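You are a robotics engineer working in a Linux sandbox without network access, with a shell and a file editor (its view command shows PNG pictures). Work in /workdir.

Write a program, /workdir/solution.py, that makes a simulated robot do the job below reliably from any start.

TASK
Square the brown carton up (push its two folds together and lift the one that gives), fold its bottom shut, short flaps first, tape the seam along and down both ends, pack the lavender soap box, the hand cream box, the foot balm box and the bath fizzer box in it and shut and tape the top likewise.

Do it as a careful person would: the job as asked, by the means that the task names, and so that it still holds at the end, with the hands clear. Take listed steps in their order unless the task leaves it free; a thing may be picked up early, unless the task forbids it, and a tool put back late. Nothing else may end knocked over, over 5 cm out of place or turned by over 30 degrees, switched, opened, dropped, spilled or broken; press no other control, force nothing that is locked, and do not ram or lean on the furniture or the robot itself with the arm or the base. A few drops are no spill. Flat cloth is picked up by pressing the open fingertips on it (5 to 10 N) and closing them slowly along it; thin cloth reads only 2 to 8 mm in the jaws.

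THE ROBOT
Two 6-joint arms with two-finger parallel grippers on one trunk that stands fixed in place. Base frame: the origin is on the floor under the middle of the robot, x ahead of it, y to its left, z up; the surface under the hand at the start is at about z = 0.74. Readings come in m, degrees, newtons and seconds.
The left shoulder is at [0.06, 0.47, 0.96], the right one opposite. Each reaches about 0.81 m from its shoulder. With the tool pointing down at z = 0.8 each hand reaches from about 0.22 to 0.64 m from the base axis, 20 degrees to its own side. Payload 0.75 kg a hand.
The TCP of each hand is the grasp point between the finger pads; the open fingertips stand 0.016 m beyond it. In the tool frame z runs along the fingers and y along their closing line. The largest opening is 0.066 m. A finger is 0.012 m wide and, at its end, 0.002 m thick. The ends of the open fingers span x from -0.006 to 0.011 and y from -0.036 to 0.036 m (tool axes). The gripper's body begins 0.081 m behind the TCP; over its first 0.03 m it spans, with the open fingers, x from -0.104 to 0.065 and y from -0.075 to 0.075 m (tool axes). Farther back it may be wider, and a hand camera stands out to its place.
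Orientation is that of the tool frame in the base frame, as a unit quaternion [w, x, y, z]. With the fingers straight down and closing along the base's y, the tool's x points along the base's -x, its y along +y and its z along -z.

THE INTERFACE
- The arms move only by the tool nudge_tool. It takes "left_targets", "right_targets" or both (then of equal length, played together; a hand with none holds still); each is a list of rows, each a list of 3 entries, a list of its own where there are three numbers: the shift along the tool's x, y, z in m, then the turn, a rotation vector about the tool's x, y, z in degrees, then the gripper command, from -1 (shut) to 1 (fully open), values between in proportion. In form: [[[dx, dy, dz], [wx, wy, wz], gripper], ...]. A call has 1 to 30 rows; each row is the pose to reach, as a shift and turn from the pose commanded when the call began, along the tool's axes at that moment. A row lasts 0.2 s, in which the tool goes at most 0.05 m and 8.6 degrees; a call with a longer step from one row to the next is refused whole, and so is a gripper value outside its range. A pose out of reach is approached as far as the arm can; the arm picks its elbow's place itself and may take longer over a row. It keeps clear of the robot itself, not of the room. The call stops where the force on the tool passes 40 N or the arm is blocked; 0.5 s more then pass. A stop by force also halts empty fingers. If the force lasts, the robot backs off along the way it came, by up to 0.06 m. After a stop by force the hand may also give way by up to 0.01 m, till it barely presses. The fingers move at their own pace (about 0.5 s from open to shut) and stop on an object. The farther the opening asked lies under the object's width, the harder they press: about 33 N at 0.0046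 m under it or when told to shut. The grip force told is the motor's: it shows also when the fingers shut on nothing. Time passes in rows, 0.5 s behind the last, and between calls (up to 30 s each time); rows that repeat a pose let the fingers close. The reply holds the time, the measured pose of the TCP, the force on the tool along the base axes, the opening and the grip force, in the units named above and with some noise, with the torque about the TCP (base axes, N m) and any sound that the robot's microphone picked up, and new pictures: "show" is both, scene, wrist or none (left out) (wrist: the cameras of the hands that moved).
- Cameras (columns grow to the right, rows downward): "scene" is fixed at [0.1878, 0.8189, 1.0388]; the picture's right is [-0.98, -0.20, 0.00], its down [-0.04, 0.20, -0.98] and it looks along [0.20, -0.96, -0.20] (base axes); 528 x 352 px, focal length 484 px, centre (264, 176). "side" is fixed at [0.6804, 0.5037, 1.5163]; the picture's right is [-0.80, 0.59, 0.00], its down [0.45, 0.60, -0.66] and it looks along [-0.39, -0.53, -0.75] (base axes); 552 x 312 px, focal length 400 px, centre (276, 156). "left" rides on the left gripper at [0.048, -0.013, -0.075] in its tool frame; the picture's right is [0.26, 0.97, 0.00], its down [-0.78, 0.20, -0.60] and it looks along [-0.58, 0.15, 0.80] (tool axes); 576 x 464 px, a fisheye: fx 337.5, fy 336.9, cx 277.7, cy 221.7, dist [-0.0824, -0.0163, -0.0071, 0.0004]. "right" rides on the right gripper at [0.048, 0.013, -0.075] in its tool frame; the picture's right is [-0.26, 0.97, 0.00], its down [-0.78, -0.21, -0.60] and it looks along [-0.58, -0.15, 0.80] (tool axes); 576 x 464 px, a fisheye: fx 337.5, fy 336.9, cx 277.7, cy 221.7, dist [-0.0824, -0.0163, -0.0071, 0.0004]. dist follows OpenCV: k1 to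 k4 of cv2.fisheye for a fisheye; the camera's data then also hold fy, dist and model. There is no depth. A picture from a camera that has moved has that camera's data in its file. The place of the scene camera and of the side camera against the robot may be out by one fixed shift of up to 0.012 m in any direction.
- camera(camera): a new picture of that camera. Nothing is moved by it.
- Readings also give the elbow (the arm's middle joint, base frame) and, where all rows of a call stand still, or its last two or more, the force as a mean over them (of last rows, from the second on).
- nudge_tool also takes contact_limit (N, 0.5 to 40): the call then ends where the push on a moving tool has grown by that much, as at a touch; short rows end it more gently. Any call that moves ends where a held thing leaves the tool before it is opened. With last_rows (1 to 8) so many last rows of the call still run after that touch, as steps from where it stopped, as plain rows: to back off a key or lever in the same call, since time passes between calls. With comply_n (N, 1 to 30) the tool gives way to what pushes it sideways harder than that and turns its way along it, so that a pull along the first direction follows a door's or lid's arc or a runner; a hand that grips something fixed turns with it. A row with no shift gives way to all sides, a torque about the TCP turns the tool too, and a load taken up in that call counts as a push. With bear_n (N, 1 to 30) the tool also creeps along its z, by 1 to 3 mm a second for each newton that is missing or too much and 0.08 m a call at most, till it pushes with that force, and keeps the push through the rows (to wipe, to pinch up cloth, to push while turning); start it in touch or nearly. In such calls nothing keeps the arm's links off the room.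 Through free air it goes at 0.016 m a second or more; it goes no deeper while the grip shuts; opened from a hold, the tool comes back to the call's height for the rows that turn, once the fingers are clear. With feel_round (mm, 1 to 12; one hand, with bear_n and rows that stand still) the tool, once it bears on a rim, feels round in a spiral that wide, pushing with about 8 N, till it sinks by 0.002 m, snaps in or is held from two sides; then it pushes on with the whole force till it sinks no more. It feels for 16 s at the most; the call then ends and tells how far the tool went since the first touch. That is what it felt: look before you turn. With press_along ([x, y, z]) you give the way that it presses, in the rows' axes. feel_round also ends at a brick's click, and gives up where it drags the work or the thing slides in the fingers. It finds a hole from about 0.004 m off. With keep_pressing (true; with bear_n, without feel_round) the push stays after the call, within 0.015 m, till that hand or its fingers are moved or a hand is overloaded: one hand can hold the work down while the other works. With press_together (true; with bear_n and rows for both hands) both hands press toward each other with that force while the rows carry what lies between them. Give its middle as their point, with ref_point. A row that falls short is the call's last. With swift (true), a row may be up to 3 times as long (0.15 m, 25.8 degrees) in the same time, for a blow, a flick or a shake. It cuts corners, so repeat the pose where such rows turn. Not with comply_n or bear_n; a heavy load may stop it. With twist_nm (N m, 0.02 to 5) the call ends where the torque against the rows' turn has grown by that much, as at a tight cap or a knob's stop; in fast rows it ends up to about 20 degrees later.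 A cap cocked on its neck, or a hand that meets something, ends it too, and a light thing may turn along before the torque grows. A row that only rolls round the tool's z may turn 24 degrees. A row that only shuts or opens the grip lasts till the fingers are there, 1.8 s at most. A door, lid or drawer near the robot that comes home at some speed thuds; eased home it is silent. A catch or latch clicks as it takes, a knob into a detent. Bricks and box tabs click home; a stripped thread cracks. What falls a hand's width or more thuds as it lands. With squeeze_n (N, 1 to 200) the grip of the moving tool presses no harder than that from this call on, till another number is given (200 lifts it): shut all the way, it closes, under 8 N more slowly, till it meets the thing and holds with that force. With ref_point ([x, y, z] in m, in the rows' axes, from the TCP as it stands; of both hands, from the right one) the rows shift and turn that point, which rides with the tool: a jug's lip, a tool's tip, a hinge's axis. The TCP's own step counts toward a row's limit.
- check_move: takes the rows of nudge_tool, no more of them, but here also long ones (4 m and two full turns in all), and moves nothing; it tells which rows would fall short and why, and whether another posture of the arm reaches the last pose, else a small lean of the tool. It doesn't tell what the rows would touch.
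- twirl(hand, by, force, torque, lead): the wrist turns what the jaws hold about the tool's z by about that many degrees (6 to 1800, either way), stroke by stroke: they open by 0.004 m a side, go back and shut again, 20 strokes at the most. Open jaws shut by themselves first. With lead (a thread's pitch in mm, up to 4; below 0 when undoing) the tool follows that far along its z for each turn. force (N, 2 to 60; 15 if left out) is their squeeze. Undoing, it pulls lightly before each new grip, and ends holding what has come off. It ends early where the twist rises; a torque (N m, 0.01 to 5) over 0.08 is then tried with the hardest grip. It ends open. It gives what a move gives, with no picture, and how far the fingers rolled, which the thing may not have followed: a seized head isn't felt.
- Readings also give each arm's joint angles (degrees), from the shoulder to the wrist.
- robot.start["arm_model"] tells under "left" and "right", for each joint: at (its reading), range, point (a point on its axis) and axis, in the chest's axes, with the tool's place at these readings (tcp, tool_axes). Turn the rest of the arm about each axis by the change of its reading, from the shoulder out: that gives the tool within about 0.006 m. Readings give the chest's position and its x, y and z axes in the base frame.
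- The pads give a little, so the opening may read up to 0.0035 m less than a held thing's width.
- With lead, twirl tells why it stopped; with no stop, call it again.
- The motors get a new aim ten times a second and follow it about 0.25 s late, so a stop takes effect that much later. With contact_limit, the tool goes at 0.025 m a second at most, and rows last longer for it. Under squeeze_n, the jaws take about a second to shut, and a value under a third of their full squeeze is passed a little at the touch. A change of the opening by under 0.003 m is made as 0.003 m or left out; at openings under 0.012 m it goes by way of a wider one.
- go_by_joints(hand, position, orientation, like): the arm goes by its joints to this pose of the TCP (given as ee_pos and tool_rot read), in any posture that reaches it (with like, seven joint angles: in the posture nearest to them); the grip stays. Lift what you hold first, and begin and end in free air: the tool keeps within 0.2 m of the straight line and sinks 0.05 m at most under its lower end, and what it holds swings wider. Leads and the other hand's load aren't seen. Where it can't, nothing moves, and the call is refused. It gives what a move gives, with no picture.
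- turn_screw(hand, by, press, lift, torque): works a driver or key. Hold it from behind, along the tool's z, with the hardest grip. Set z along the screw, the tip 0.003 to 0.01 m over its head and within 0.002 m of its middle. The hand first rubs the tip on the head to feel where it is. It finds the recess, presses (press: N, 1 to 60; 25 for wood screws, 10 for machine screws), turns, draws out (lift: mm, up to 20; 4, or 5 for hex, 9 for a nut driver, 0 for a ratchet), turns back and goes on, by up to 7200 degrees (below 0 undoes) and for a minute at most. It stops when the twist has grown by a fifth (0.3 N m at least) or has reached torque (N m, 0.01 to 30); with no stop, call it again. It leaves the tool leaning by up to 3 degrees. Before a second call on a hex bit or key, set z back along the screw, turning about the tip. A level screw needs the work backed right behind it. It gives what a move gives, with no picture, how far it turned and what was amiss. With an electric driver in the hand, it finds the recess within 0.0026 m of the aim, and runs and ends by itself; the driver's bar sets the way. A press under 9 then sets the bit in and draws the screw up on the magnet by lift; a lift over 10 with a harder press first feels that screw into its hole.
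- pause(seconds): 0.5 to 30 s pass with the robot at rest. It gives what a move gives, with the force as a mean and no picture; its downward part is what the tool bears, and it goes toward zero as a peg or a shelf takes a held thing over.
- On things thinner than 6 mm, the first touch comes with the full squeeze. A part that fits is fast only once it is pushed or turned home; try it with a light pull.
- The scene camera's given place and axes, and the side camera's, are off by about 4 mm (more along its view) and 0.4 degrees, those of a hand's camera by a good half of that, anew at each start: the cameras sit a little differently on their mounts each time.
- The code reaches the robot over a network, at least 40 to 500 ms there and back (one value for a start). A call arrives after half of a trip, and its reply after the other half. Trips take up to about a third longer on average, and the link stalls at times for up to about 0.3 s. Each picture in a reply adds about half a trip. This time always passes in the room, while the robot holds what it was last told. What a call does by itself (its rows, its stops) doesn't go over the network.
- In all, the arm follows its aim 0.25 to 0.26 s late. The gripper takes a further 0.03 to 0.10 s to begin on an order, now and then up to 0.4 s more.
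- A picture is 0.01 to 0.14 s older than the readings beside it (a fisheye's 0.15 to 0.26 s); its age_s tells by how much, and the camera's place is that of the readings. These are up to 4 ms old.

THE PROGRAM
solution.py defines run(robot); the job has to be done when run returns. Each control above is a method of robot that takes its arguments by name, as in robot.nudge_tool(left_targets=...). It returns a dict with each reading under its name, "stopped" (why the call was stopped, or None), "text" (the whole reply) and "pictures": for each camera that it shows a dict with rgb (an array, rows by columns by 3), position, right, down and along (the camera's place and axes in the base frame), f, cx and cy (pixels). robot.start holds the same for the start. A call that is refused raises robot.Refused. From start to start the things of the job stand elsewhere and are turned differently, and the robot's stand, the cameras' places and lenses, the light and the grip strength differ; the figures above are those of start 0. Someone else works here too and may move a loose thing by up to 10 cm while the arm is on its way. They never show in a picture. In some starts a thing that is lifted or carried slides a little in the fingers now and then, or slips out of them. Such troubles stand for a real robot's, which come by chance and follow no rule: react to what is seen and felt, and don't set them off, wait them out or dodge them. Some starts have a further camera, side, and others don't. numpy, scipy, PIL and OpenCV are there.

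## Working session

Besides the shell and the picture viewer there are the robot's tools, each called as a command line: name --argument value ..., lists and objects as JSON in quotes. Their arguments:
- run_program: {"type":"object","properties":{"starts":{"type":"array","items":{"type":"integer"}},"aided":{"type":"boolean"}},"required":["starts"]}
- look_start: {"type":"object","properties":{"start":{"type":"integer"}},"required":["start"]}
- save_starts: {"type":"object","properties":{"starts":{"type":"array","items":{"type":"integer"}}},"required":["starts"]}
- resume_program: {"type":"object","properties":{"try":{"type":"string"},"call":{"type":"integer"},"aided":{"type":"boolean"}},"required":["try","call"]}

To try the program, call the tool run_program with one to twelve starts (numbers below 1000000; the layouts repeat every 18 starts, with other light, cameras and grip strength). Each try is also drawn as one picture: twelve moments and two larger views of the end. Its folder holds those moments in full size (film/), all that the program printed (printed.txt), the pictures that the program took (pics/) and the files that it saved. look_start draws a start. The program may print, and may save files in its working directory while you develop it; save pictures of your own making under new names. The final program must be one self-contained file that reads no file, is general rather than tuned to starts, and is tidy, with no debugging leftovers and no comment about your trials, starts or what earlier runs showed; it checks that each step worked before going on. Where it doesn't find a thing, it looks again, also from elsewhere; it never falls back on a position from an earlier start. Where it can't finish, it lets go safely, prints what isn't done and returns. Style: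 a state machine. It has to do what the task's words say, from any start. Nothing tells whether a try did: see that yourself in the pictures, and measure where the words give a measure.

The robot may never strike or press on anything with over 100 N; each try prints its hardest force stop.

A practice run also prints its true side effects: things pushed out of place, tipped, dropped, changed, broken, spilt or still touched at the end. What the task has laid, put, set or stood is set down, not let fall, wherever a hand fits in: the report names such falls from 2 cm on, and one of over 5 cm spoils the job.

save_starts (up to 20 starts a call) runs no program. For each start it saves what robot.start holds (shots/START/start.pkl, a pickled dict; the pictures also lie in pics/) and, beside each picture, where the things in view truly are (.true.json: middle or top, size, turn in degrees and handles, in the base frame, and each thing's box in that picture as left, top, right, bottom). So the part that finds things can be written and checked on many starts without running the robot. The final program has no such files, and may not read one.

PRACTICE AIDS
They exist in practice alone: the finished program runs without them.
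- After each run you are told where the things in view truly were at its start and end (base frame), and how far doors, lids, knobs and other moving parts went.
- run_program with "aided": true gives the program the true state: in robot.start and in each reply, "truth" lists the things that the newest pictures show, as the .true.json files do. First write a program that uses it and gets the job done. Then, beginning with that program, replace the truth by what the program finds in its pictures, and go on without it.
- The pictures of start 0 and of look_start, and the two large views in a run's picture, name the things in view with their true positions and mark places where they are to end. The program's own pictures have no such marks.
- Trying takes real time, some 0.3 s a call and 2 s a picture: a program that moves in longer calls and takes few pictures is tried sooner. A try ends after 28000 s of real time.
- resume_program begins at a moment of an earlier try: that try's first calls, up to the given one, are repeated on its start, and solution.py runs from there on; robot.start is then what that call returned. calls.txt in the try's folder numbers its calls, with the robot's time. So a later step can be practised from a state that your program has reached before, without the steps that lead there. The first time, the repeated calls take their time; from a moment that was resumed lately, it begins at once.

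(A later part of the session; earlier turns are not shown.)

```bash
cd /workdir && cat src/30_camera.py src/40_flat.py src/45_table.py src/50_views.py
```

```text
# ----------------------------------------------------------------- cameras

MAT_COLOUR = vec(105, 130, 118)
FINGER_CORNERS = np.array([(-0.003, 0, 0.016), (0.009, 0, 0.016), (0.009, 0.003, 0.016), (-0.003, 0.003, 0.016),
                           (-0.024, 0.001, -0.05), (0.032, 0.003, -0.045), (0.032, 0.025, -0.045), (-0.024, 0.025, -0.05),
                           (0.02, 0.025, -0.07), (-0.017, 0.025, -0.075), (-0.017, 0.005, -0.075)])


def camera_pose(picture):
    axes = np.array([picture["right"], picture["down"], picture["along"]]).T
    return Pose(picture["position"], Rotation.from_matrix(axes).as_matrix())


def true_camera(hand, joints, mount, errors):
    """A hand camera's place, from the joints as read and the arm's errors."""
    tool = forward(hand, joints + errors[:6]).shifted(errors[6:9])
    return tool @ Pose(mount.p + errors[9:12], from_rotvec(errors[12:15]) @ mount.R)


class View:
    """A picture from a hand's fisheye camera, with the place it was taken from."""

    def __init__(self, picture, arm):
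        self.focal, self.centre = vec(picture["f"], picture["fy"]), vec(picture["cx"], picture["cy"])
        self.dist = np.array(picture["dist"], float)
        self.hand, self.joints, self.mount = arm.hand, arm.read_joints(), arm.read_pose().inv() @ camera_pose(picture)
        self.pose = true_camera(arm.hand, self.joints, self.mount, arm.errors)
        self.rgb = np.asarray(picture["rgb"])
        self.clear = self.unobstructed(arm.width)
        self.gains = arm.gains = self.white_balance(arm.gains)

    def bend(self, angle):
        t = np.minimum(angle, 1.25) ** 2
        k = self.dist
        return 1 + t * (k[0] + t * (k[1] + t * (k[2] + t * k[3])))

    def project(self, points, pose=None):
        q = (pose or self.pose).inv() @ points
        radius = np.hypot(q[..., 0], q[..., 1]) + 1e-12
        angle = np.arctan2(radius, q[..., 2])
        return self.centre + self.focal * q[..., :2] * (angle * self.bend(angle) / radius)[..., None]

    def unobstructed(self, opening):
        """1 where the picture shows the room, 0 on the fingers and outside the lens's circle."""
        mask = np.zeros(self.rgb.shape[:2], np.uint8)
        cv2.circle(mask, tuple(int(v) for v in self.centre), 305, 1, -1)
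        for side in (-1, 1):
            corners = (FINGER_CORNERS + (0, opening / 2, 0)) * (1, side, 1)
            hull = cv2.convexHull(self.project(corners, self.mount).astype(np.int32))
            cv2.fillConvexPoly(mask, hull, 0)
            cv2.polylines(mask, [hull], True, 0, 26)
        mask[:2] = mask[-2:] = mask[:, :2] = mask[:, -2:] = 0
        return mask

    def white_balance(self, gains):
        """Gains that give the green table top its usual colour; the given ones where too little of it shows."""
        pixels = cv2.blur(self.rgb, (3, 3))[::3, ::3][self.clear[::3, ::3] > 0].astype(float)
        (r, g, b), total = pixels.T, pixels.sum(1) + 30
        green = (np.abs((g - r) / total - 0.08) < 0.05) & (np.abs((g - b) / total - 0.02) < 0.05) & (total > 170)
        return MAT_COLOUR / np.median(pixels[green], axis=0) if green.sum() > 1500 else gains

    def colours(self):
        return cv2.GaussianBlur(self.rgb.astype(np.float32), (0, 0), 0.8) * self.gains.astype(np.float32)

    def evidence(self, test):
        """A picture of how well each pixel passes a colour test, from -1 to 1; 0 where the room is hidden."""
        colours = self.colours()
        r, g, b = (colours / (colours.sum(2, keepdims=True) + 30)).transpose(2, 0, 1)
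        return np.clip(test(r, g, b), -1, 1).astype(np.float32) * self.clear

    def sample(self, image, points, pose=None):
        """An image's values at a grid of points in the room."""
        pixels = self.project(points, pose).astype(np.float32)
        return cv2.remap(image, pixels[..., 0], pixels[..., 1], cv2.INTER_LINEAR)

    def shows(self, pixels):
        return map_coordinates(self.clear, [pixels[..., 1], pixels[..., 0]], order=0) > 0


def is_mat(r, g, b):
    return np.minimum(g - r - 0.032, 0.16 - (g - r)) / 0.03


def is_surely_mat(r, g, b):
    return np.minimum(is_mat(r, g, b), (g - b + 0.005) / 0.015)


def is_not_mat(r, g, b):
    return -is_mat(r, g, b)


def is_card(r, g, b):
    return np.minimum((2 * r - g - b - 0.05) / 0.13, (g - b - 0.02) / 0.04)


def is_red(r, g, b):
    return np.minimum((r - 2 * g + b - 0.08) / 0.1, (r - b - 0.06) / 0.06)


def is_grey(r, g, b):
    return np.minimum(is_not_mat(r, g, b), np.minimum(0.05 - (r - b), r + g + b - 0.88) / 0.03)


# ---------------------------------------------------------------- outlines

def plan_grid(frame, reach, step, height):
    """Points of a level square grid in a frame; rows follow y, columns x."""
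    axis = np.arange(-round(reach / step), round(reach / step) + 1) * step
    x, y = np.meshgrid(axis, axis)
    return frame @ np.stack([x, y, np.full_like(x, height)], -1)


def match_plan(evidence, grid, parts, yaws):
    """Where on the table convex parts, seen from above, best fit evidence laid out on a grid. Returns (place, score)."""
    step = grid[0, 1, 0] - grid[0, 0, 0]
    half = int(np.linalg.norm(np.vstack(parts)[:, :2], axis=1).max() / step) + 6
    best = (None, -np.inf)
    for yaw in yaws:
        inside = np.zeros((2 * half + 1,) * 2, np.uint8)
        for part in parts:
            corners = 8 * (half + (part @ rot_z(yaw).T)[:, :2] / step)
            cv2.fillConvexPoly(inside, cv2.convexHull(np.round(corners).astype(np.int32)), 1, shift=3)
        band = np.ones((9, 9), np.uint8)
        kernel = 2.0 * inside - 0.5 * cv2.erode(inside, band) - cv2.dilate(inside, band)
        score = cv2.filter2D(evidence, -1, kernel / np.abs(kernel).sum(), borderType=cv2.BORDER_CONSTANT)
        if score.max() > best[1]:
            best = (on_table(*grid[np.unravel_index(score.argmax(), score.shape)][:2], yaw), score.max())
    return best


def find_edges(view, image, pixels, normal, span, least, colours=None):
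    """The strongest fall of an image along each normal, within span pixels, and which of them are clear edges.

    With colours given, an edge is put where they change fastest within that fall."""
    steps = np.arange(-span - 2, span + 2.01, 0.5)
    lines = pixels[:, None] + steps[None, :, None] * normal[:, None]
    if len(pixels) == 0:
        return pixels, np.zeros(0, bool)
    values, seen = cv2.remap(image, lines.astype(np.float32), None, cv2.INTER_LINEAR), view.shows(lines)
    reach = 2 if colours is None else 6
    fall = (values[:, 6 - reach:len(steps) - 6 - reach] - values[:, 6 + reach:len(steps) - 6 + reach])
    fall *= seen[:, :-12] & seen[:, 12:]
    sharpness = fall
    if colours is not None:
        tints = cv2.remap(colours, lines.astype(np.float32), None, cv2.INTER_LINEAR)
        sharpness = np.linalg.norm(tints[:, 4:-8] - tints[:, 8:-4], axis=2) * np.clip(fall / least - 0.5, 0, 1)
    best = (sharpness * (1 - 0.3 * np.abs(steps[6:-6]) / span)).argmax(1)
    inner, rows = np.clip(best, 1, fall.shape[1] - 2), np.arange(len(pixels))
    a, b, c = (sharpness[rows, inner + k] for k in (-1, 0, 1))
    offset = steps[inner + 6] + 0.5 * np.clip(0.5 * (a - c) / np.minimum(a - 2 * b + c, -1e-6), -1, 1)
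    return pixels + offset[:, None] * normal, (best == inner) & (fall[rows, inner] > least)


def outline(view, parts):
    """Points on the outline of convex parts in a view, as weights of their corners, with their pixels and normals."""
    corners = np.vstack(parts)
    ahead = unit(corners.mean(0) - view.pose.p)
    across = unit(np.cross(view.pose.R[:, 1], ahead))
    local = (corners - view.pose.p) @ np.array([across, np.cross(ahead, across), ahead]).T
    flat = local[:, :2] / np.maximum(local[:, 2:], 0.005)
    firsts = np.cumsum([0] + [len(part) for part in parts])
    hulls = [a + cv2.convexHull(flat[a:b].astype(np.float32), returnPoints=False).ravel() for a, b in zip(firsts, firsts[1:])]
    sides = [(hull, np.roll(hull, -1), unit((flat[np.roll(hull, -1)] - flat[hull])[:, ::-1] * (1, -1) + 1e-12)) for hull in hulls]
    ends, shares = [], []
    for i, j, outward in (side for hull in sides for side in zip(*hull)):
        count = int(np.linalg.norm(corners[j] - corners[i]) / 0.006 + 0.7)
        t = (np.arange(count)[:, None] + 0.5) / max(count, 1)
        between = local[i] + t * (local[j] - local[i])
        beside = between[:, :2] / np.maximum(between[:, 2:], 0.005) + 0.008 * outward
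        free = np.all([((beside[:, None] - flat[a]) * n).sum(2).max(1) > 0 for a, _, n in sides], axis=0)
        ends += [(i, j)] * free.sum()
        shares += list(t[free])
    first, last = np.eye(len(corners))[np.reshape(ends, (-1, 2)).astype(int).T]
    weights = first + np.reshape(shares, (-1, 1)) * (last - first)
    pixels = view.project(weights @ corners)
    normal = unit(view.project((weights + 0.01 * (last - first)) @ corners) - pixels)[:, ::-1] * (1, -1)
    seen = view.shows(pixels)
    return weights[seen], pixels[seen], normal[seen]


def fit_outline(views, test, model, spread, crisp=True, spans=(22, 14, 9, 5, 4, 3)):
    """Fit model(x), a list of convex parts, to the edges of a colour. x starts at 0 and is expected within `spread`.

    Returns x, the share of the outline in view that lies on an edge, and the number of its points in view."""
    images, x = [(view.evidence(test), view.colours() if crisp else None) for view in views], np.zeros(len(spread))

    def misfit(x):
        corners = np.vstack(model(x * spread))
        return np.concatenate([((view.project(weights @ corners) - found) * normal).sum(1)
                               for view, weights, found, normal in edges] + [x])

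    for span in spans:
        edges, count = [], 0
        for view, (image, colours) in zip(views, images):
            weights, pixels, normal = outline(view, model(x * spread))
            found, used = find_edges(view, image, pixels, normal, span, 0.45, colours)
            edges.append((view, weights[used], found[used], normal[used]))
            count += len(pixels)
        x = least_squares(misfit, x, loss="cauchy", f_scale=span / 4, max_nfev=10).x
    fits = (np.abs(misfit(x)[:-len(x)]) < 2).sum()
    return x * spread, fits / max(count, 1), count


# --------------------------------------------------------- the flat carton
# Its frame lies on the table under the middle of the front wall, which faces down. x runs from the near fold
# (front wall to left wall) to the far fold (right wall to back wall); the bottom flaps lie toward -y.

LENGTH, WIDTH, FLAP, BOARD = 0.2, 0.14, 0.07, 0.0035
NEAR_FOLD, FAR_FOLD, FLAT_TOP = -0.1, 0.239, 0.0125
FLAT_MIDDLE = vec(0.0695, 0, FLAT_TOP)
FLAT_BLOCK = ((NEAR_FOLD, -0.121, 0), (FAR_FOLD, 0.121, FLAT_TOP))


def flat_edges():
    """Points on the upper layer's edges, their outward normals, and which of them lie on the slots."""
    lines = [((-0.1, -0.042), (-0.1, 0.042), (-1, 0), False), ((0.239, -0.046), (0.239, 0.046), (1, 0), False)]
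    for s in (1, -1):
        lines += [((-0.09, s * 0.1175), (0.03, s * 0.1175), (0, s), False),
                  ((0.048, s * 0.121), (0.23, s * 0.121), (0, s), False),
                  ((-0.097, s * 0.056), (-0.097, s * 0.112), (-1, 0), False),
                  ((0.236, s * 0.056), (0.236, s * 0.115), (1, 0), False),
                  ((0.0364, s * 0.056), (0.0364, s * 0.112), (1, 0), True),
                  ((0.0418, s * 0.056), (0.0418, s * 0.115), (-1, 0), True)]
    points, outward, slot = [], [], []
    for a, b, normal, is_slot in lines:
        for x, y in np.linspace(a, b, int(np.hypot(b[0] - a[0], b[1] - a[1]) / 0.006)):
            points.append((x, y, np.interp(x, (-0.1, 0.039), (0.0075, FLAT_TOP))))
            outward.append((*normal, 0))
            slot.append(is_slot)
    return np.array(points), np.array(outward, float), np.array(slot)


def spot_flat(view, near=(0.4, -0.2), reach=0.42):
    """The flat carton's rough place, in either of its two senses, and how well it shows."""
    grid = plan_grid(on_table(*near[:2], 0), reach, 0.005, FLAT_TOP)
    place, score = match_plan(view.sample(view.evidence(is_card), grid), grid,
                              [corners_of(*FLAT_BLOCK) - FLAT_MIDDLE], range(-180, 0, 3))
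    return place @ Pose((-FLAT_MIDDLE[0], 0, 0)), score


def camera_over_flat(view, guess):
    """Fit the camera to the flat carton's edges. Returns its pose in the carton's frame and the edge points that fit."""
    points, outward, slot = flat_edges()
    image, start, x = view.colours()[..., 0], guess.inv() @ view.pose, np.zeros(6)

    def pose(x):
        return Pose(start.p + x[3:], from_rotvec(x[:3]) @ start.R)

    def misfit(x):
        across = ((view.project(points[used], pose(x)) - found[used]) * normal[used]).sum(1)
        return np.r_[across, x[:3] / 6, x[3:] / 0.03]

    for span in (20, 14, 8, 8, 4, 3, 3):
        pixels = view.project(points, pose(x))
        normal = unit(view.project(points + 0.001 * outward @ rot_z(-90), pose(x)) - pixels)[:, ::-1] * (-1, 1)
        found, used = find_edges(view, image, pixels, normal, span, 12)
        used &= ~slot | (span < 6)
        x = least_squares(misfit, x, loss="soft_l1", f_scale=span / 8, max_nfev=12).x
    fits = np.zeros(len(points), bool)
    fits[used] = np.abs(misfit(x)[:-6]) < 1.2
    return pose(x), fits


def sight_flat(view, near):
    """The camera's pose in the flat carton's frame, or None where the picture doesn't show enough of it."""
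    _, outward, slot = flat_edges()
    guess = spot_flat(view, near @ FLAT_MIDDLE, 0.31)[0]
    seen = [camera_over_flat(view, place) for place in (guess, guess @ Pose((2 * FLAT_MIDDLE[0], 0, 0), rot_z(180)))]
    pose, fits = max(seen, key=lambda s: s[1].sum() + 3 * s[1][slot].sum())
    sides = [(fits & ~slot & (outward @ n > 0.5)).sum() for n in ((1, 0, 0), (-1, 0, 0), (0, 1, 0), (0, -1, 0))]
    return pose if fits.sum() > 85 and fits[slot].sum() > 8 and sorted(sides)[1] > 6 else None


# ---------------------------------------------------------------- the tray
# Its frame lies on the table under its middle, x along its length.

TRAY_FLOOR = 0.004
TRAY_BLOCK = ((-0.145, -0.095, 0), (0.145, 0.095, 0.012))
TRAY_SHAPE = np.array([(sx * (x + 0.012 * c), sy * (y + 0.012 * s), z)
                       for x, y, z in ((0.133, 0.083, 0.0105), (0.126, 0.076, 0))
                       for c, s in map(cos_sin, (0, 45, 90)) for sx in (-1, 1) for sy in (-1, 1)])


def spot_tray(view, near=(0.42, 0.2), reach=0.4):
    """The tray's rough place and how well it shows."""
    grid = plan_grid(on_table(*near[:2], 0), reach, 0.005, 0.008)
    return match_plan(view.sample(view.evidence(is_grey), grid), grid, [TRAY_SHAPE], range(0, 180, 3))


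def sight_tray(view, near):
    """The camera's pose in the tray's frame, or None where the picture doesn't show enough of it."""
    guess = spot_tray(view, near.p, 0.28)[0]
    guess = guess @ Pose(R=rot_z(180 * (abs(wrap(guess.yaw - near.yaw)) > 90)))

    def place(x):
        return guess @ Pose(x[:3], from_rotvec(x[3:]))

    x, share, count = fit_outline([view], is_not_mat, lambda x: [place(x) @ TRAY_SHAPE],
                                  vec(0.03, 0.03, 0.03, 6, 6, 6), crisp=False)
    return place(x).inv() @ view.pose if share > 0.62 and share * count > 85 else None


# --------------------------------------------------------------- the table

CLUTTER_HEIGHT = 0.28


class Table:
    """What the pictures show of the table: its outline, and the line behind which other things stand on it."""

    def __init__(self, views, footprints):
        xs, self.ys = np.arange(0.1, 0.9, 0.005), np.arange(-0.95, 0.8, 0.005)
        x, y = np.meshgrid(xs, self.ys)
        grid, votes, looks = np.stack([x, y, np.full_like(x, TABLE)], -1), 0, 0
        for view in views:
            steep = unit(view.pose.p - grid)[..., 2] > 0.45
            votes = votes + steep * (view.sample(view.evidence(is_surely_mat), grid) > 0.6)
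            looks = looks + steep * view.sample(view.clear, grid).astype(int)
        free = cv2.morphologyEx((votes > looks // 8).astype(np.uint8), cv2.MORPH_OPEN, np.ones((3, 3)))
        _, labels, sizes, _ = cv2.connectedComponentsWithStats(free)
        free &= sizes[labels, cv2.CC_STAT_AREA] > 1200
        if not free.any():
            raise Trouble("the table does not show in the pictures")
        self.outline = cv2.convexHull(grid[free > 0][:, :2].astype(np.float32))
        for corners in footprints:
            hull = cv2.convexHull(np.round((corners[:, :2] - grid[0, 0, :2]) / 0.005).astype(np.int32))
            cv2.fillConvexPoly(free, hull, 1)
            cv2.polylines(free, [hull], True, 1, 4)
        low, high = self.outline[:, 0].min(0), self.outline[:, 0].max(0)
        taken = (free == 0) & (x > low[0] + 0.15) & (y > low[1]) & (y < high[1]) & (looks > 1)
        taken = cv2.morphologyEx(taken.astype(np.uint8), cv2.MORPH_OPEN, np.ones((13, 13)))
        far = np.where(taken.any(1), xs[taken.argmax(1)], xs[-1])
        self.far = (far + 2 * np.abs(self.ys[:, None] - self.ys)).min(1)

    def depth(self, points):
        """How far the outermost of these points lies within the table's edges."""
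        return min(cv2.pointPolygonTest(self.outline, (float(x), float(y)), True) for x, y, _ in points)

    def distance(self, points):
        """The least distance to the things at the back, which are taken to lean away like the leaflet."""
        x, y, z = (points - (0, 0, TABLE)).T
        return np.maximum(0.89 * (np.interp(y, self.ys, self.far) + 0.5 * z - x), z - CLUTTER_HEIGHT).min()


# ------------------------------------------------------------- calibration
# An arm's 15 errors: six joint offsets, a shift of its base, and a shift and a turn of its camera on the hand.

ERROR_SPREAD = vec(0.6, 0.6, 0.6, 4, 4, 4, 0.015, 0.015, 0.015, 0.003, 0.003, 0.003, 0.3, 0.3, 0.3)
USUAL_POSTURE = {"left": vec(-50, 25, 85, 0, 70, -50), "right": vec(35, 20, 95, 0, 65, 35)}

# One look at a thing of known shape: the camera's pose in the thing's frame, and a name for the place it lay in.
Sighting = namedtuple("Sighting", "hand joints mount camera place")


def viewing_postures(space, points, distances, count, share=0.62):
    """Postures, drawn at random, from which a hand's camera sees at least a share of these points."""
    arm, lens, found = space.arm, space.arm.lens, []
    middle = (points.min(0) + points.max(0)) / 2
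    for _ in range(9000):
        R = aim(RANDOM.uniform(-180, 180), RANDOM.uniform(0, 80), RANDOM.uniform(-180, 180))
        sight = R @ lens.mount.R @ unit(vec(RANDOM.uniform(-0.1, 0.1), RANDOM.uniform(-0.3, 0.05), 1))
        pose = placed(lens.mount.p, R, middle - sight * RANDOM.uniform(*distances))
        q = arm.solve(pose) if sight[2] < -0.6 else None
        if q is None or q[2] < 35 or not 20 < q[4] < 112 or abs(q[3]) > 85:
            continue
        if lens.shows(lens.project(points, pose @ lens.mount)).mean() >= share and space.room(q) > 0.03:
            found.append(q)
            if len(found) == count:
                break
    return found


def telling_tour(space, postures, count):
    """Those of the postures that tell most about the arm's errors, in an order that can be travelled."""
    arm = space.arm

    def slopes(q):
        exact = true_camera(arm.hand, q, arm.lens.mount, np.zeros(15))
        off = [true_camera(arm.hand, q, arm.lens.mount, e) @ exact.inv() for e in 0.01 * np.diag(ERROR_SPREAD)]
        middle = exact @ vec(0, 0, 0.27)
        return 100 * np.array([np.r_[(o @ middle - middle) / 0.0008, to_rotvec(o.R) / 0.2] for o in off])

    gains = [s @ s.T for s in map(slopes, postures)]
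    known, last, tour = np.eye(15), arm.q, []
    for _ in range(count):
        worth = [np.linalg.slogdet(known + g)[1] - np.abs(q - last).max() / 300 for g, q in zip(gains, postures)]
        best = next((i for i in np.argsort(worth)[::-1] if space.passable(last, postures[i], (0, 0))), None)
        if best is None:
            break
        known, last = known + gains.pop(best), postures.pop(best)
        tour.append(last)
    return tour


def fit_errors(sightings):
    """Both arms' errors by hand, the places by name, and each sighting's misfit."""
    first = {s.place: true_camera(*s[:3], np.zeros(15)) @ s.camera.inv() for s in sightings}
    aims = [s.camera @ vec(0, 0, 0.27) for s in sightings]

    def unpack(x):
        errors = {hand: x[15 * i:15 * i + 15] * ERROR_SPREAD for i, hand in enumerate(HANDS)}
        return errors, {name: on_table(*x[30 + 3 * i:33 + 3 * i] * (0.01, 0.01, 1)) for i, name in enumerate(first)}

    def misfit(x):
        (errors, places), rows = unpack(x), []
        for s, point in zip(sightings, aims):
            off = places[s.place].inv() @ true_camera(*s[:3], errors[s.hand]) @ s.camera.inv()
            rows += [(off @ point - point) / 0.0008, to_rotvec(off.R) / 0.2]
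        for hand, q in USUAL_POSTURE.items():
            rows.append((forward(hand, q + errors[hand][:6]).p + errors[hand][6:9] - forward(hand, q).p) / 0.005)
        return np.concatenate(rows + [x[:30]])

    x = np.r_[np.zeros(30), np.ravel([(*100 * place.p[:2], place.yaw) for place in first.values()])]
    for loss in ("linear", "soft_l1"):
        x = least_squares(misfit, x, loss=loss, f_scale=2.0, max_nfev=8).x
    return *unpack(x), np.linalg.norm(misfit(x)[:6 * len(sightings)].reshape(-1, 6), axis=1)


def explain(sightings):
    """Fit the errors; where they don't fit, allow for a thing having been moved between two sightings.

    Returns the sightings, with a new name for such a thing's earlier place, and the fit."""
    best = sightings, fit_errors(sightings)
    if best[1][2].max() > 12:
        seen = [best[1][1][s.place].inv() @ true_camera(*s[:3], best[1][0][s.hand]) @ s.camera.inv() for s in sightings]
        jumps = [(a.place == b.place) * np.dot(p.gap(q), (1, 0.002))
                 for a, b, p, q in zip(sightings, sightings[1:], seen, seen[1:])]
        for cut in np.argsort(jumps)[::-1][:3]:
            name = sightings[cut].place
            other = [s._replace(place=f"{name} before {cut}") if i <= cut and s.place == name else s
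                     for i, s in enumerate(sightings)]
            fit = fit_errors(other)
            if np.minimum(fit[2], 20).sum() < 0.75 * np.minimum(best[1][2], 20).sum():
                best = other, fit
    return best
```

```bash
cd /workdir && cat src/60_carton.py src/61_touches.py src/62_boxes.py src/65_gun.py
```

```text
# ------------------------------------------------------ the squared carton
# Its frame, the rim, lies in the middle of the opening that is worked on: z points out of it, x along the length.
# Flaps 0 and 2 are the long ones, at +y and -y; 1 and 3 the short ones, at -x and +x. Their angles grow inward.

BODY, FLOOR = vec(0.1035, 0.0735, 0.101), -0.0955
ON_FLAPS, ON_BOTTOM = 0.1715, 0.1045  # from the rim to the carton's other end
LYING = Pose((0, -BODY[2] / 2, BODY[1]), rot_x(90))  # the bottom's rim in the frame of the flat carton


class Carton:
    def __init__(self, rim, depth, angles=(0, 0, 0, 0), skew=0.0):
        self.rim, self.depth, self.angles, self.skew = rim, depth, np.array(angles, float), skew

    def at(self, rim):
        return Carton(rim, self.depth, self.angles)

    def facing(self, yaw):
        """The same carton, its frame turned half round if that is nearer to a yaw."""
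        if abs(wrap(self.rim.yaw - yaw)) <= 90:
            return self
        return Carton(self.rim @ Pose(R=rot_z(180)), self.depth, np.roll(self.angles, 2))

    def hinge(self, k):
        """A flap's frame in the rim's: x along its hinge, z toward its edge, y out of its outer face."""
        return Pose(R=rot_z(90 * k)) @ Pose((0, LENGTH / 2, -BOARD) if k % 2 else (0, WIDTH / 2, 0), rot_x(self.angles[k]))

    def pieces(self):
        """The body and the flaps, each as a frame in the rim's and two corners."""
        flaps = [(self.hinge(k), (-half, 0, 0), (half, BOARD, FLAP)) for k, half in enumerate((0.097, 0.067) * 2)]
        return [(Pose(), (-BODY[0], -BODY[1], -self.depth), (BODY[0], BODY[1], 0))] + flaps

    def parts(self):
        c, s = cos_sin(self.skew)
        shear, side = np.array([[1, s, 0], [0, c, 0], [0, 0, 1]]), vec(0, BODY[1], 0)
        return [self.rim @ ((frame @ corners_of(low, high) + side) @ shear.T - side) for frame, low, high in self.pieces()]

    def points(self):
        return self.rim @ np.vstack([frame @ block_points(low, high, 0.04) for frame, low, high in self.pieces()])

    def blocks(self):
        return [Block(self.rim @ frame, low, high) for frame, low, high in self.pieces()]

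    def fit(self, views, skew=3.0):
        """The carton near this one that best fits the views, the share of its outline that does, and that outline's length."""
        def varied(x):
            return Carton(moved(self.rim, *x[:3]), self.depth, self.angles + x[4:], self.skew + x[3])

        x, share, count = fit_outline(views, is_card, lambda x: varied(x).parts(), vec(0.015, 0.015, 6, skew, 10, 10, 10, 10))
        return varied(x), share, count

    def search(self, views, skew=3.0):
        """Like fit, for a carton that may stand anywhere near by."""
        middle = self.rim @ vec(0, 0, -self.depth / 2)
        grid = plan_grid(on_table(*middle[:2], 0), 0.36, 0.006, middle[2] - TABLE)
        evidence = np.mean([view.sample(view.evidence(is_card), grid) for view in views], axis=0)
        place = match_plan(evidence, grid, [self.parts()[0] - middle], range(-90, 90, 6))[0]
        rim = place @ Pose(-middle * (1, 1, 0) - (0, 0, TABLE)) @ self.rim
        tries = [Carton(moved(rim, x, y, yaw), self.depth, self.angles, self.skew).fit(views, skew)
                 for x, y, yaw in ((0, 0, 0), (0.025, 0, 0), (0, 0.025, 0), (0, -0.025, 0), (0, 0, 25), (0, 0, -25))]
        return max(tries, key=lambda fit: fit[1])

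    def squared(self):
        """This carton with its frame in the middle again and its slight skew left out."""
        return self.at(self.rim @ Pose((BODY[1] * cos_sin(self.skew)[1], 0, 0)))

    def pinch(self, k, lean, roll, bend):
        """The tool pose, in the rim's frame, that holds a flap by its edge and bends it a little."""
        return self.hinge(k) @ Pose(R=rot_x(bend)) @ Pose((0, BOARD / 2, FLAP - 0.011), aim(0, lean, roll))


def standing(place, depth):
    """The rim of a carton that stands at a place on the table."""
    return Pose((*place.p[:2], TABLE + depth), rot_z(place.yaw))


def tumbled(carton, axle, R, lift):
    """The rim of a carton that is turned about a point of its own, which stays over its place, just off the table."""
    rim = placed(axle, R, carton.rim @ axle)
    return rim.shifted(0, 0, TABLE + lift - np.vstack(carton.at(rim).parts())[:, 2].min())


# ------------------------------------------------------------ the touches
# Each function gives the touch of one hand in one piece of work, for some stage of that work. A plan is a list of
# (hand, points of the hand, poses): the poses that the work takes a hand through, for finding a place to do it in.

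BACK_CORNER, FRONT_CORNER = vec(-0.002, 0, 0.016), vec(0.010, 0, 0.016)
SIDE = {"left": -1, "right": 1}


def both(touch, frame, *stages):
    return [[touch(frame, hand, *stage) for stage in stages] for hand in HANDS]


def plan_for(openings, paths):
    return [(hand, hand_points(opening), path) for hand, opening, path in zip(HANDS, openings, paths)]


def foremost(R, direction):
    """The corner of a fingertip that meets a surface first."""
    return max((BACK_CORNER, FRONT_CORNER), key=lambda corner: (R @ corner) @ direction)


def dragging(way, point, R, force):
    """A shut hand comes down on a point of a thing, presses on it and takes it along a way."""
    spots = [place @ point for place in way]
    pulls = [vec(0, 0, -force) + 0.35 * force * unit(b - a + 1e-9) for a, b in zip(spots, spots[1:])]
    return ([Touch(Pose(), FINGERTIP, R, spots[0] + (0, 0, 0.065)), Touch(Pose(), FINGERTIP, R, spots[0] + (0, 0, 0.008)),
             Touch(Pose(), FINGERTIP, R, spots[0], (0, 0, -force))]
            + [Touch(Pose(), FINGERTIP, R, spot, pull) for spot, pull in zip(spots[1:], pulls)])


# Squaring, in the flat carton's frame. `near` is where the left hand has found the near fold.

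def backstop(flat, x, z, push=0, press=0):
    """The left fingertips behind the near fold."""
    return Touch(flat, (0.004, -0.002, 0.016), aim(0, 41, -90), (x, 0, z), (push, 0, -press))


def poke(flat, x, z, push=0, press=0):
    """The right fingertips against the far fold."""
    return Touch(flat, BACK_CORNER, aim(180, 36), (x, 0, z), (-push, 0, -press))


def far_fold(near, angle):
    """The far fold's x and z when the end walls stand at an angle."""
    return vec(near + LENGTH, BOARD) + WIDTH * np.array(cos_sin(angle))


def lift_fold(flat, near, angle, force):
    at = far_fold(near, angle)
    return poke(flat, *at, *force * unit(at - (near, BOARD)))


UPPER_FINGER = vec(0.004, 0.034, 0.016)


def straddle(flat, near, angle, push=0, press=0, back=0.0, up=0.0):
    """The right hand astride the far fold, one finger on top of the carton."""
    x, z = far_fold(near, angle) + (back - np.interp(angle, (68, 90), (0.071, 0.058)), BOARD + up)
    return Touch(flat, UPPER_FINGER, aim(180, 22, 90), (x, 0, z), (-push, 0, -press))


def squaring_plan(flat):
    left = [backstop(flat, x, z) for x, z in ((-0.109, 0.04), (-0.112, 0.003), (-0.085, 0.003), (-0.16, 0.09))]
    right = [poke(flat, 0.248, 0.04), poke(flat, 0.25, 0.007)] + [lift_fold(flat, -0.09, a, 0) for a in (30, 60, 90, 35)]
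    return plan_for((SHUT, OPEN), (left, right))


def straightening_plan(flat, first):
    left = [backstop(flat, x, z) for x, z in ((-0.125, 0.03), (NEAR_FOLD, 0.003), (-0.16, 0.09))]
    right = [straddle(flat, NEAR_FOLD, first, back=0.025, up=0.05)] + [straddle(flat, NEAR_FOLD, a) for a in (first, 94, 115, 136)]
    return plan_for((SHUT, OPEN), (left, right))


SWING_BEND = -15


def swinging_up(carton, goal):
    """The rims through which the lying carton swings up to stand at a place, bottom upward."""
    axle = vec(0, 0, -BODY[2] / 2)
    shift, turn = (goal.p - carton.rim @ axle) * (1, 1, 0), wrap(goal.yaw - carton.rim.yaw)
    rims = [tumbled(carton, axle, rot_z(t * turn) @ carton.rim.R @ rot_x(-90 * t), 0.015).shifted(t * shift)
            for t in np.linspace(0, 1, 8)[1:]]
    return [carton.rim] + rims + [rims[-1].shifted(0, 0, -0.017)]


def pinching_plans(carton, hands, flaps, rims, bend=0):
    """The ways to take the carton by a flap and lead it through some rims. The flap may be bent at first."""
    back, blocks = Pose((0, 0, -0.036)), carton.blocks()
    for lean, k, roll, hand in product((15, -15, 0, -30, 30, -42, 42), flaps, (180, 0), hands):
        path = [rim @ carton.pinch(k, lean, roll, part) for rim, part in zip(rims, np.linspace(bend, 0, len(rims)))]
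        if all(block.distance(path[0] @ HAND_BODY) > 0.01 for block in blocks):
            yield [(hand, hand_points(OPEN), [path[0] @ back] + path + [path[-1] @ back])]


# The flaps, in the rim's frame, which has its x toward the robot and so its y toward the robot's right.

def crease(carton, hand, angle, radius, opening, off=0.0, force=0):
    """One finger pushes a short flap in; the other stays outside the wall, so that shutting them creases it."""
    end, (c, s) = -SIDE[hand], cos_sin(angle)
    lean, aside = (18, 0.02) if max(carton.angles[::2]) < -45 else (10, -0.018)
    R, normal = aim(90 + 90 * end, np.interp(angle, (0, 90), (10, 5)), 90) @ rot_y(-lean), vec(end * c, 0, s)
    at = vec(end * (LENGTH / 2 - radius * s), aside * np.sign(R[1, 0]), radius * c - BOARD) + (0.0045 + off) * normal
    return Touch(carton.rim, (0, -end * np.sign(R[0, 1]) * opening / 2, 0.016), R, at, -force * normal)


def creasing_plan(carton):
    return plan_for((0.054, 0.054), both(crease, carton, (0, 0.08, 0.054, 0.012), (0, 0.055, 0.054), (90, 0.04, 0.054),
                                         (150, 0.035, 0.02)))


def fold(rim, hand, angle, radius, off=0.0, force=0):
    """The fingertips push a long flap over from its outer side."""
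    side, (c, s) = SIDE[hand], cos_sin(angle)
    R, normal = aim(90 if side < 0 else -55, np.interp(angle, (-80, -20), (60, 42))), vec(0, side * c, s)
    if side > 0:
        radius = min(radius, np.interp(angle, (45, 90), (0.1, 0.035)))
    at = vec(0.062 if side < 0 else 0.035, side * (WIDTH / 2 - radius * s), radius * c) + (BOARD + off) * normal
    return Touch(rim, foremost(R, -normal), R, at, -force * normal)


def hold_seam(rim, twist, tip, force):
    """The open left hand turns about one fingertip till the other stands on the second long flap."""
    R, finger = rot_z(twist) @ rot_y(-tip) @ aim(90, 42), vec(0, 0.034, 0)
    point = FRONT_CORNER + finger * (tip > 0)
    return Touch(rim, point, R, vec(0.028, -0.027, BOARD) + R @ (point - FRONT_CORNER - finger), (0, 0, -force))


def hold_down(rim, height, force=0):
    """The left hand on the carton's edge, beside the way of the tape gun."""
    return Touch(rim, FRONT_CORNER, aim(90, 48), (0, -0.06, BOARD + height), (0, 0, -force))


def folding_plan(rim, first):
    left, right = both(fold, rim, (first, 0.1, 0.015), (first, 0.055, 0.015), (max(first, 0), 0.055), (90, 0.043))
    held = hold_seam(rim, 42, 0, 0)
    left += [hold_seam(rim, 21, 0, 0), held, held.shifted(0, 0, 0.07), held.toward(hold_down(rim, 0.06), 0.5), hold_down(rim, 0)]
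    return plan_for((OPEN, SHUT), (left, right))


def spread(rim, hand, angle, radius=0.05, off=0.0, force=0):
    """The fingertips push a long flap outward from its inner side."""
    side, (c, s) = SIDE[hand], cos_sin(angle)
    normal = vec(0, side * c, -s)
    corner = BACK_CORNER + (0.012 * np.clip((angle - 90) / 30, 0, 1), 0, 0)
    at = vec(0, side * (WIDTH / 2 + radius * s), radius * c) - (0.001 + off) * normal
    return Touch(rim, corner, aim(-90 * side, 15, 180), at, force * normal)


def spreading_plan(rim):
    return plan_for((OPEN, OPEN), both(spread, rim, (0, 0.105, 0.012), (0,), (90,), (150,)))


FLIP_AXLE = vec(0, 0, -0.0425)


def flipped(carton, angle, lift):
    return tumbled(carton, FLIP_AXLE, carton.rim.R @ rot_y(-angle), lift)


def flip(carton, hand, angle, lift, gap=0.0, force=0):
    """The carton is squeezed between the hands; it turns on the left fingertip as the right hand rolls."""
    side, rim = SIDE[hand], flipped(carton, angle, lift)
    if hand == "left":
        rim, R = placed(FLIP_AXLE, carton.rim.R, rim @ FLIP_AXLE), aim(90, 55)
    else:
        R = np.array([[0.0, -1, 0], [0, 0, -1], [1, 0, 0]]) @ rot_z(20) @ rot_y(np.interp(angle, (60, 180), (5, 35)))
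    return Touch(rim, BACK_CORNER, R, FLIP_AXLE + (0, side * (BODY[1] + gap), 0), (0, -side * force, 0))


def flipping_plan(carton):
    return plan_for((SHUT, OPEN), both(flip, carton, (0, 0, 0.03), *[(a, 0.02) for a in range(0, 181, 45)], (180, 0, 0.04)))


# --------------------------------------------------------------- the boxes
# A box's frame lies in the middle of its underside, x along its length. It is gripped across its width.
# seat: x, y and yaw in the carton; lean: about its length, away from a near wall; rake: of the hand toward its end.

def is_pink(r, g, b):
    return np.minimum(np.minimum(r - g, r - b) - 0.05, b - g + 0.005) / 0.03


def is_purple(r, g, b):
    return np.minimum(np.minimum(r - g - 0.01, b - g - 0.02), b - r + 0.015) / 0.02


def is_green(r, g, b):
    return np.minimum(g - r - 0.09, g - b - 0.04) / 0.03


def is_yellow(r, g, b):
    return np.minimum(g - b - 0.15, r - g + 0.02) / 0.04


Box = namedtuple("Box", "size tint seat lean rake depth")
BOXES = {"hand cream box": Box(vec(0.115, 0.036, 0.034), is_pink, (0, -0.044, 0), 17, 10, 0.012),
         "lavender soap box": Box(vec(0.082, 0.054, 0.03), is_purple, (-0.056, 0.02, 90), -21, 7, 0.015),
         "foot balm box": Box(vec(0.072, 0.044, 0.028), is_green, (0.056, 0.021, 90), 21, 7, 0.015),
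         "bath fizzer box": Box(vec(0.052, 0.052, 0.05), is_yellow, (0.0025, 0.021, 90), 0, 7, 0.016)}


def box_grasp(box):
    return placed(FINGERTIP, aim(0) @ rot_y(-box.rake), (0, 0, box.size[2] - box.depth))


def box_opening(box):
    return min(OPEN, box.size[1] + 0.024)


def picking_plans(place, box):
    """The ways to come down on a box."""
    grasps = [moved(place, 0, 0, turn) @ box_grasp(box) for turn in range(0, 360, 90 if box.size[0] == box.size[1] else 180)]
    return [[("left", hand_points(box_opening(box)), [grasp.shifted(0, 0, 0.08), grasp])] for grasp in grasps]


def box_seat(rim, box):
    """The tool pose that sets a box's lower edge down just over the carton's floor."""
    x, y, yaw = box.seat
    edge = vec(0, np.sign(box.lean) * box.size[1] / 2, 0)
    return rim @ placed(edge, rot_z(yaw) @ rot_x(-box.lean), vec(x, y, FLOOR + 0.003) + rot_z(yaw) @ edge) @ box_grasp(box)


def box_block(box):
    return box.size * (-0.5, -0.5, 0), box.size * (0.5, 0.5, 1)


def spot_box(views, box, near, reach, table):
    """The place within reach where most of a box's colour shows, and how much of it."""
    grid = plan_grid(on_table(*near[:2], 0), reach, 0.005, 0.7 * box.size[2])
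    tinted = sum(view.sample(np.maximum(view.evidence(box.tint), 0), grid) for view in views)
    seen = sum(view.sample(view.clear, grid).astype(float) for view in views)
    in_front = grid[..., 0] < np.interp(grid[..., 1], table.ys, table.far) - 0.02
    amount = cv2.GaussianBlur(in_front * tinted / np.maximum(seen, min(2, len(views))), (0, 0), 3)
    return grid[np.unravel_index(amount.argmax(), amount.shape)], amount.max()


def match_top(views, box, near, reach, turns):
    """The place near a given one where a box's top best fits the edges and colours in the views, and a score up to 1."""
    length, width = np.round(500 * box.size[:2]).astype(int)
    grid = plan_grid(near, reach + 0.001 * np.hypot(length, width) + 0.006, 0.001, box.size[2])
    plans = [np.dstack([np.sqrt(view.sample(view.colours(), grid)), view.sample(view.clear, grid)]) for view in views]
    tint = np.mean([view.sample(np.maximum(view.evidence(box.tint), 0), grid) for view in views], axis=0)
    middle, span, best = len(grid) // 2, int(1000 * reach), (None, -1)

    def turned(image):
        return cv2.warpAffine(image, cv2.getRotationMatrix2D((middle, middle), turn, 1), image.shape[:2])

    def window(image, size, dx=0, dy=0):
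        return cv2.blur(image, size)[middle + dy - span:middle + dy + span + 1, middle + dx - span:middle + dx + span + 1]

    for turn in turns:
        sides = np.zeros((2, 4, 2 * span + 1, 2 * span + 1))
        for plan in map(turned, plans):
            seen = cv2.erode((plan[..., 3] > 0.99).astype(np.float32), np.ones((3, 3)))
            for k, (dx, dy, size, run) in enumerate(((1, 0, (1, 2 * width - 5), length), (0, 1, (2 * length - 5, 1), width))):
                step = cv2.blur(cv2.Sobel(plan[..., :3], -1, dx, dy), (1 + 8 * dy, 1 + 8 * dx))
                edge = np.tanh(np.linalg.norm(step, axis=2) / 9) * seen
                for row, image in zip(sides, (edge, seen)):
                    row[2 * k:2 * k + 2] += [window(image, size, s * run * dx, s * run * dy) for s in (-1, 1)]
        score = np.sqrt((sides[0] + 0.03) / (sides[1] + 0.15)).mean(0) ** 2
        score *= 0.5 + 0.5 * np.tanh(window(turned(tint), (2 * length + 1, 2 * width + 1)) / 0.15)
        if score.max() > best[1]:
            row, column = np.unravel_index(score.argmax(), score.shape)
            best = near @ Pose(R=rot_z(turn)) @ Pose((0.001 * (column - span), 0.001 * (row - span), 0)), score.max()
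    return best


def find_box(views, box, near, reach, table):
    """A box's place on the tray or the table and a score, or (None, 0) where its colour doesn't show."""
    spot, amount = spot_box(views, box, near, reach, table)
    if amount < 0.05:
        return None, 0
    rough = match_top(views, box, Pose((*spot[:2], TABLE + TRAY_FLOOR)), 0.025 + 0.4 * box.size[0], range(-90, 90, 5))[0]
    return match_top(views, box, rough, 0.005, range(-4, 5))


def packing_plan(rim):
    return [("left", hand_points(OPEN), [box_seat(rim, box).shifted(0, 0, 0.12), box_seat(rim, box)]) for box in BOXES.values()]


# ------------------------------------------------------------ the tape gun
# Its frame lies on the table under its middle, x from the handle to the roller. It is taken by the handle from above;
# when lifted it swivels in the fingers by a fixed angle. Upright, its weight twists it a little in the jaws.

ROLLER, ROLLER_RADIUS = vec(0.1415, -0.0505, 0.029), 0.012
GUN_WEIGHT, GUN_MIDDLE, GUN_HANDLE, HANDLE_WIDTH = 4.5, vec(0.02, 0, 0.029), vec(-0.05, -0.018, 0.029), 0.022
GUN_PARTS = [((-0.154, -0.03, 0.01), (-0.03, -0.007, 0.048)), ((-0.02, -0.047, 0), (0.09, 0.063, 0.058)),
             ((0.09, -0.063, 0), (0.154, -0.025, 0.058))]
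GUN_GRASP = Pose((-0.049, -0.018, 0.021), aim(0))
GUN_PIVOT = vec(-0.051, -0.018, 0.013)
GUN_HOLD = Pose(GUN_PIVOT, rot_y(-28)) @ Pose(-GUN_PIVOT) @ GUN_GRASP
GUN_LOAD = GUN_HOLD.inv() @ np.vstack([block_points(*part, 0.03) for part in GUN_PARTS])
END_WALL, SEAM = 0.1035 + ROLLER_RADIUS, 0.0035 + ROLLER_RADIUS


def drum(x, y, radius, low, high):
    return np.array([(x + radius * c, y + radius * s, z) for c, s in map(cos_sin, range(0, 360, 15)) for z in (low, high)])


GUN_SHAPE = [np.array([(x, -0.018 + sy * y, 0.0295 + sz * z) for x in (-0.1535, -0.033)
                       for y, z in ((0.011, 0.0125), (0.007, 0.0165)) for sy in (-1, 1) for sz in (-1, 1)]),
             drum(0.035, 0.008, 0.054, 0.005, 0.055), drum(0.14, -0.052, ROLLER_RADIUS, 0.005, 0.053)]


def fit_gun(views, guess):
    """The gun's place on the table near a guess, and the share of its outline that fits."""
    x, share, count = fit_outline(views, is_not_mat, lambda x: [moved(guess, *x) @ part for part in GUN_SHAPE], vec(0.02, 0.02, 8))
    return moved(guess, *x), share * (count > 50)


def spot_gun(view):
    """The gun's place, found by its red handle, and the share of its outline that fits."""
    grid, handle = plan_grid(on_table(0.42, -0.52, 0), 0.32, 0.004, 0.035), GUN_SHAPE[0].mean(0) * (1, 1, 0)
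    place = match_plan(view.sample(view.evidence(is_red), grid), grid, [GUN_SHAPE[0] - handle], range(0, 180, 4))[0]
    return max((fit_gun([view], place @ Pose(R=rot_z(turn)) @ Pose(-handle)) for turn in (0, 180)), key=lambda fit: fit[1])


def gun_hand(rim, x, z, lean):
    """The tool pose that sets the roller at x, z in the rim's frame, the gun leaning forward by so much."""
    upright = np.array([[1.0, 0, 0], [0, 0, 1], [0, -1, 0]])
    gun = rim @ placed(ROLLER, upright @ rot_z(90 + lean), (x, 0, z))
    return gun @ Pose(GUN_HANDLE, rot_z(7.5 * cos_sin(lean)[1])) @ Pose(-GUN_HANDLE) @ GUN_HOLD


class Stroke:
    """Leads the gun's roller along the seam through stations (x, z, lean, push along x, push along z)."""

    def __init__(self, rig, rim, station):
        self.rig, self.arm, self.rim = rig, rig.right, rim
        self.roller, self.middle = GUN_HOLD.inv() @ ROLLER, GUN_HOLD.inv() @ GUN_MIDDLE
        self.station, self.extra = np.array(station, float), np.zeros(3)
        self.q = self.arm.solve(gun_hand(rim, *station[:3]), self.arm.q)
        self.heard = ""

    def posture(self, station):
        """Joint angles that put the roller in place and, near a straight wrist, give up a little of the gun's bearing."""
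        wanted, last = gun_hand(self.rim, *station[:3]), self.q

        def misfit(q):
            tool = self.arm.place(q)
            return np.r_[(tool @ self.roller - wanted @ self.roller) / 0.0003, to_rotvec(wanted.R.T @ tool.R) / 3,
                         (q - last) / vec(30, 30, 30, 2.5, 30, 30)]

        self.q = least_squares(misfit, last).x
        push = self.rim.R @ (vec(station[3], 0, station[4]) + self.extra)
        return self.q + self.arm.give(self.q, vec(0, 0, GUN_WEIGHT), self.middle) + self.arm.give(self.q, push, self.roller)

    def run(self, *stations, speed=0.025):
        track = []
        for station in map(np.array, stations):
            step = np.abs(station - self.station)
            count = int(np.ceil(max(np.hypot(*step[:2]) / speed / ROW_TIME, step[2] / 12 / ROW_TIME, step[3:].max() / 2, 1)))
            track += [self.posture(self.station + (station - self.station) * (i + 1) / count) for i in range(count)]
            self.station = station.astype(float)
        stopped = self.rig.play({"right": [(q, SHUT) for q in track + track[-1:]]})
        self.heard += " ".join(re.findall(r"heard: .*", self.arm.reply["text"]))
        if stopped:
            raise Trouble(f"the tape gun was stopped: {stopped}")

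    def error(self):
        """From where the roller is to where it should be, in the rim's frame."""
        return self.rim.R.T @ (gun_hand(self.rim, *self.station[:3]) @ self.roller - self.arm.pose @ self.roller)

    def correct(self, free, within=0.004):
        """Push against whatever holds the roller off its station along the free axes."""
        for _ in range(4):
            error = self.error() * free
            if np.abs(error).max() < within:
                return
            stiffness = self.rim.R.T @ self.arm.stiffness(self.roller) @ self.rim.R
            self.extra = np.clip(self.extra + 0.7 * (stiffness @ error) * free, -8, 8)
            self.run(self.station)


def taping_plan(rim):
    """The stroke in two runs, since the wrist passes through straight as the gun leans forward."""
    upright = ((-0.15, -0.03, -3), (-END_WALL, -0.04, -3), (-END_WALL, SEAM, -3), (0, SEAM, -3), (0.09, SEAM, -3))
    leaning = ((0.135, -0.02, 66), (END_WALL, -0.04, 66))
    return [("right", np.vstack([hand_points(HANDLE_WIDTH), GUN_LOAD]), [gun_hand(rim, *station) for station in run])
            for run in (upright, leaning)]
```

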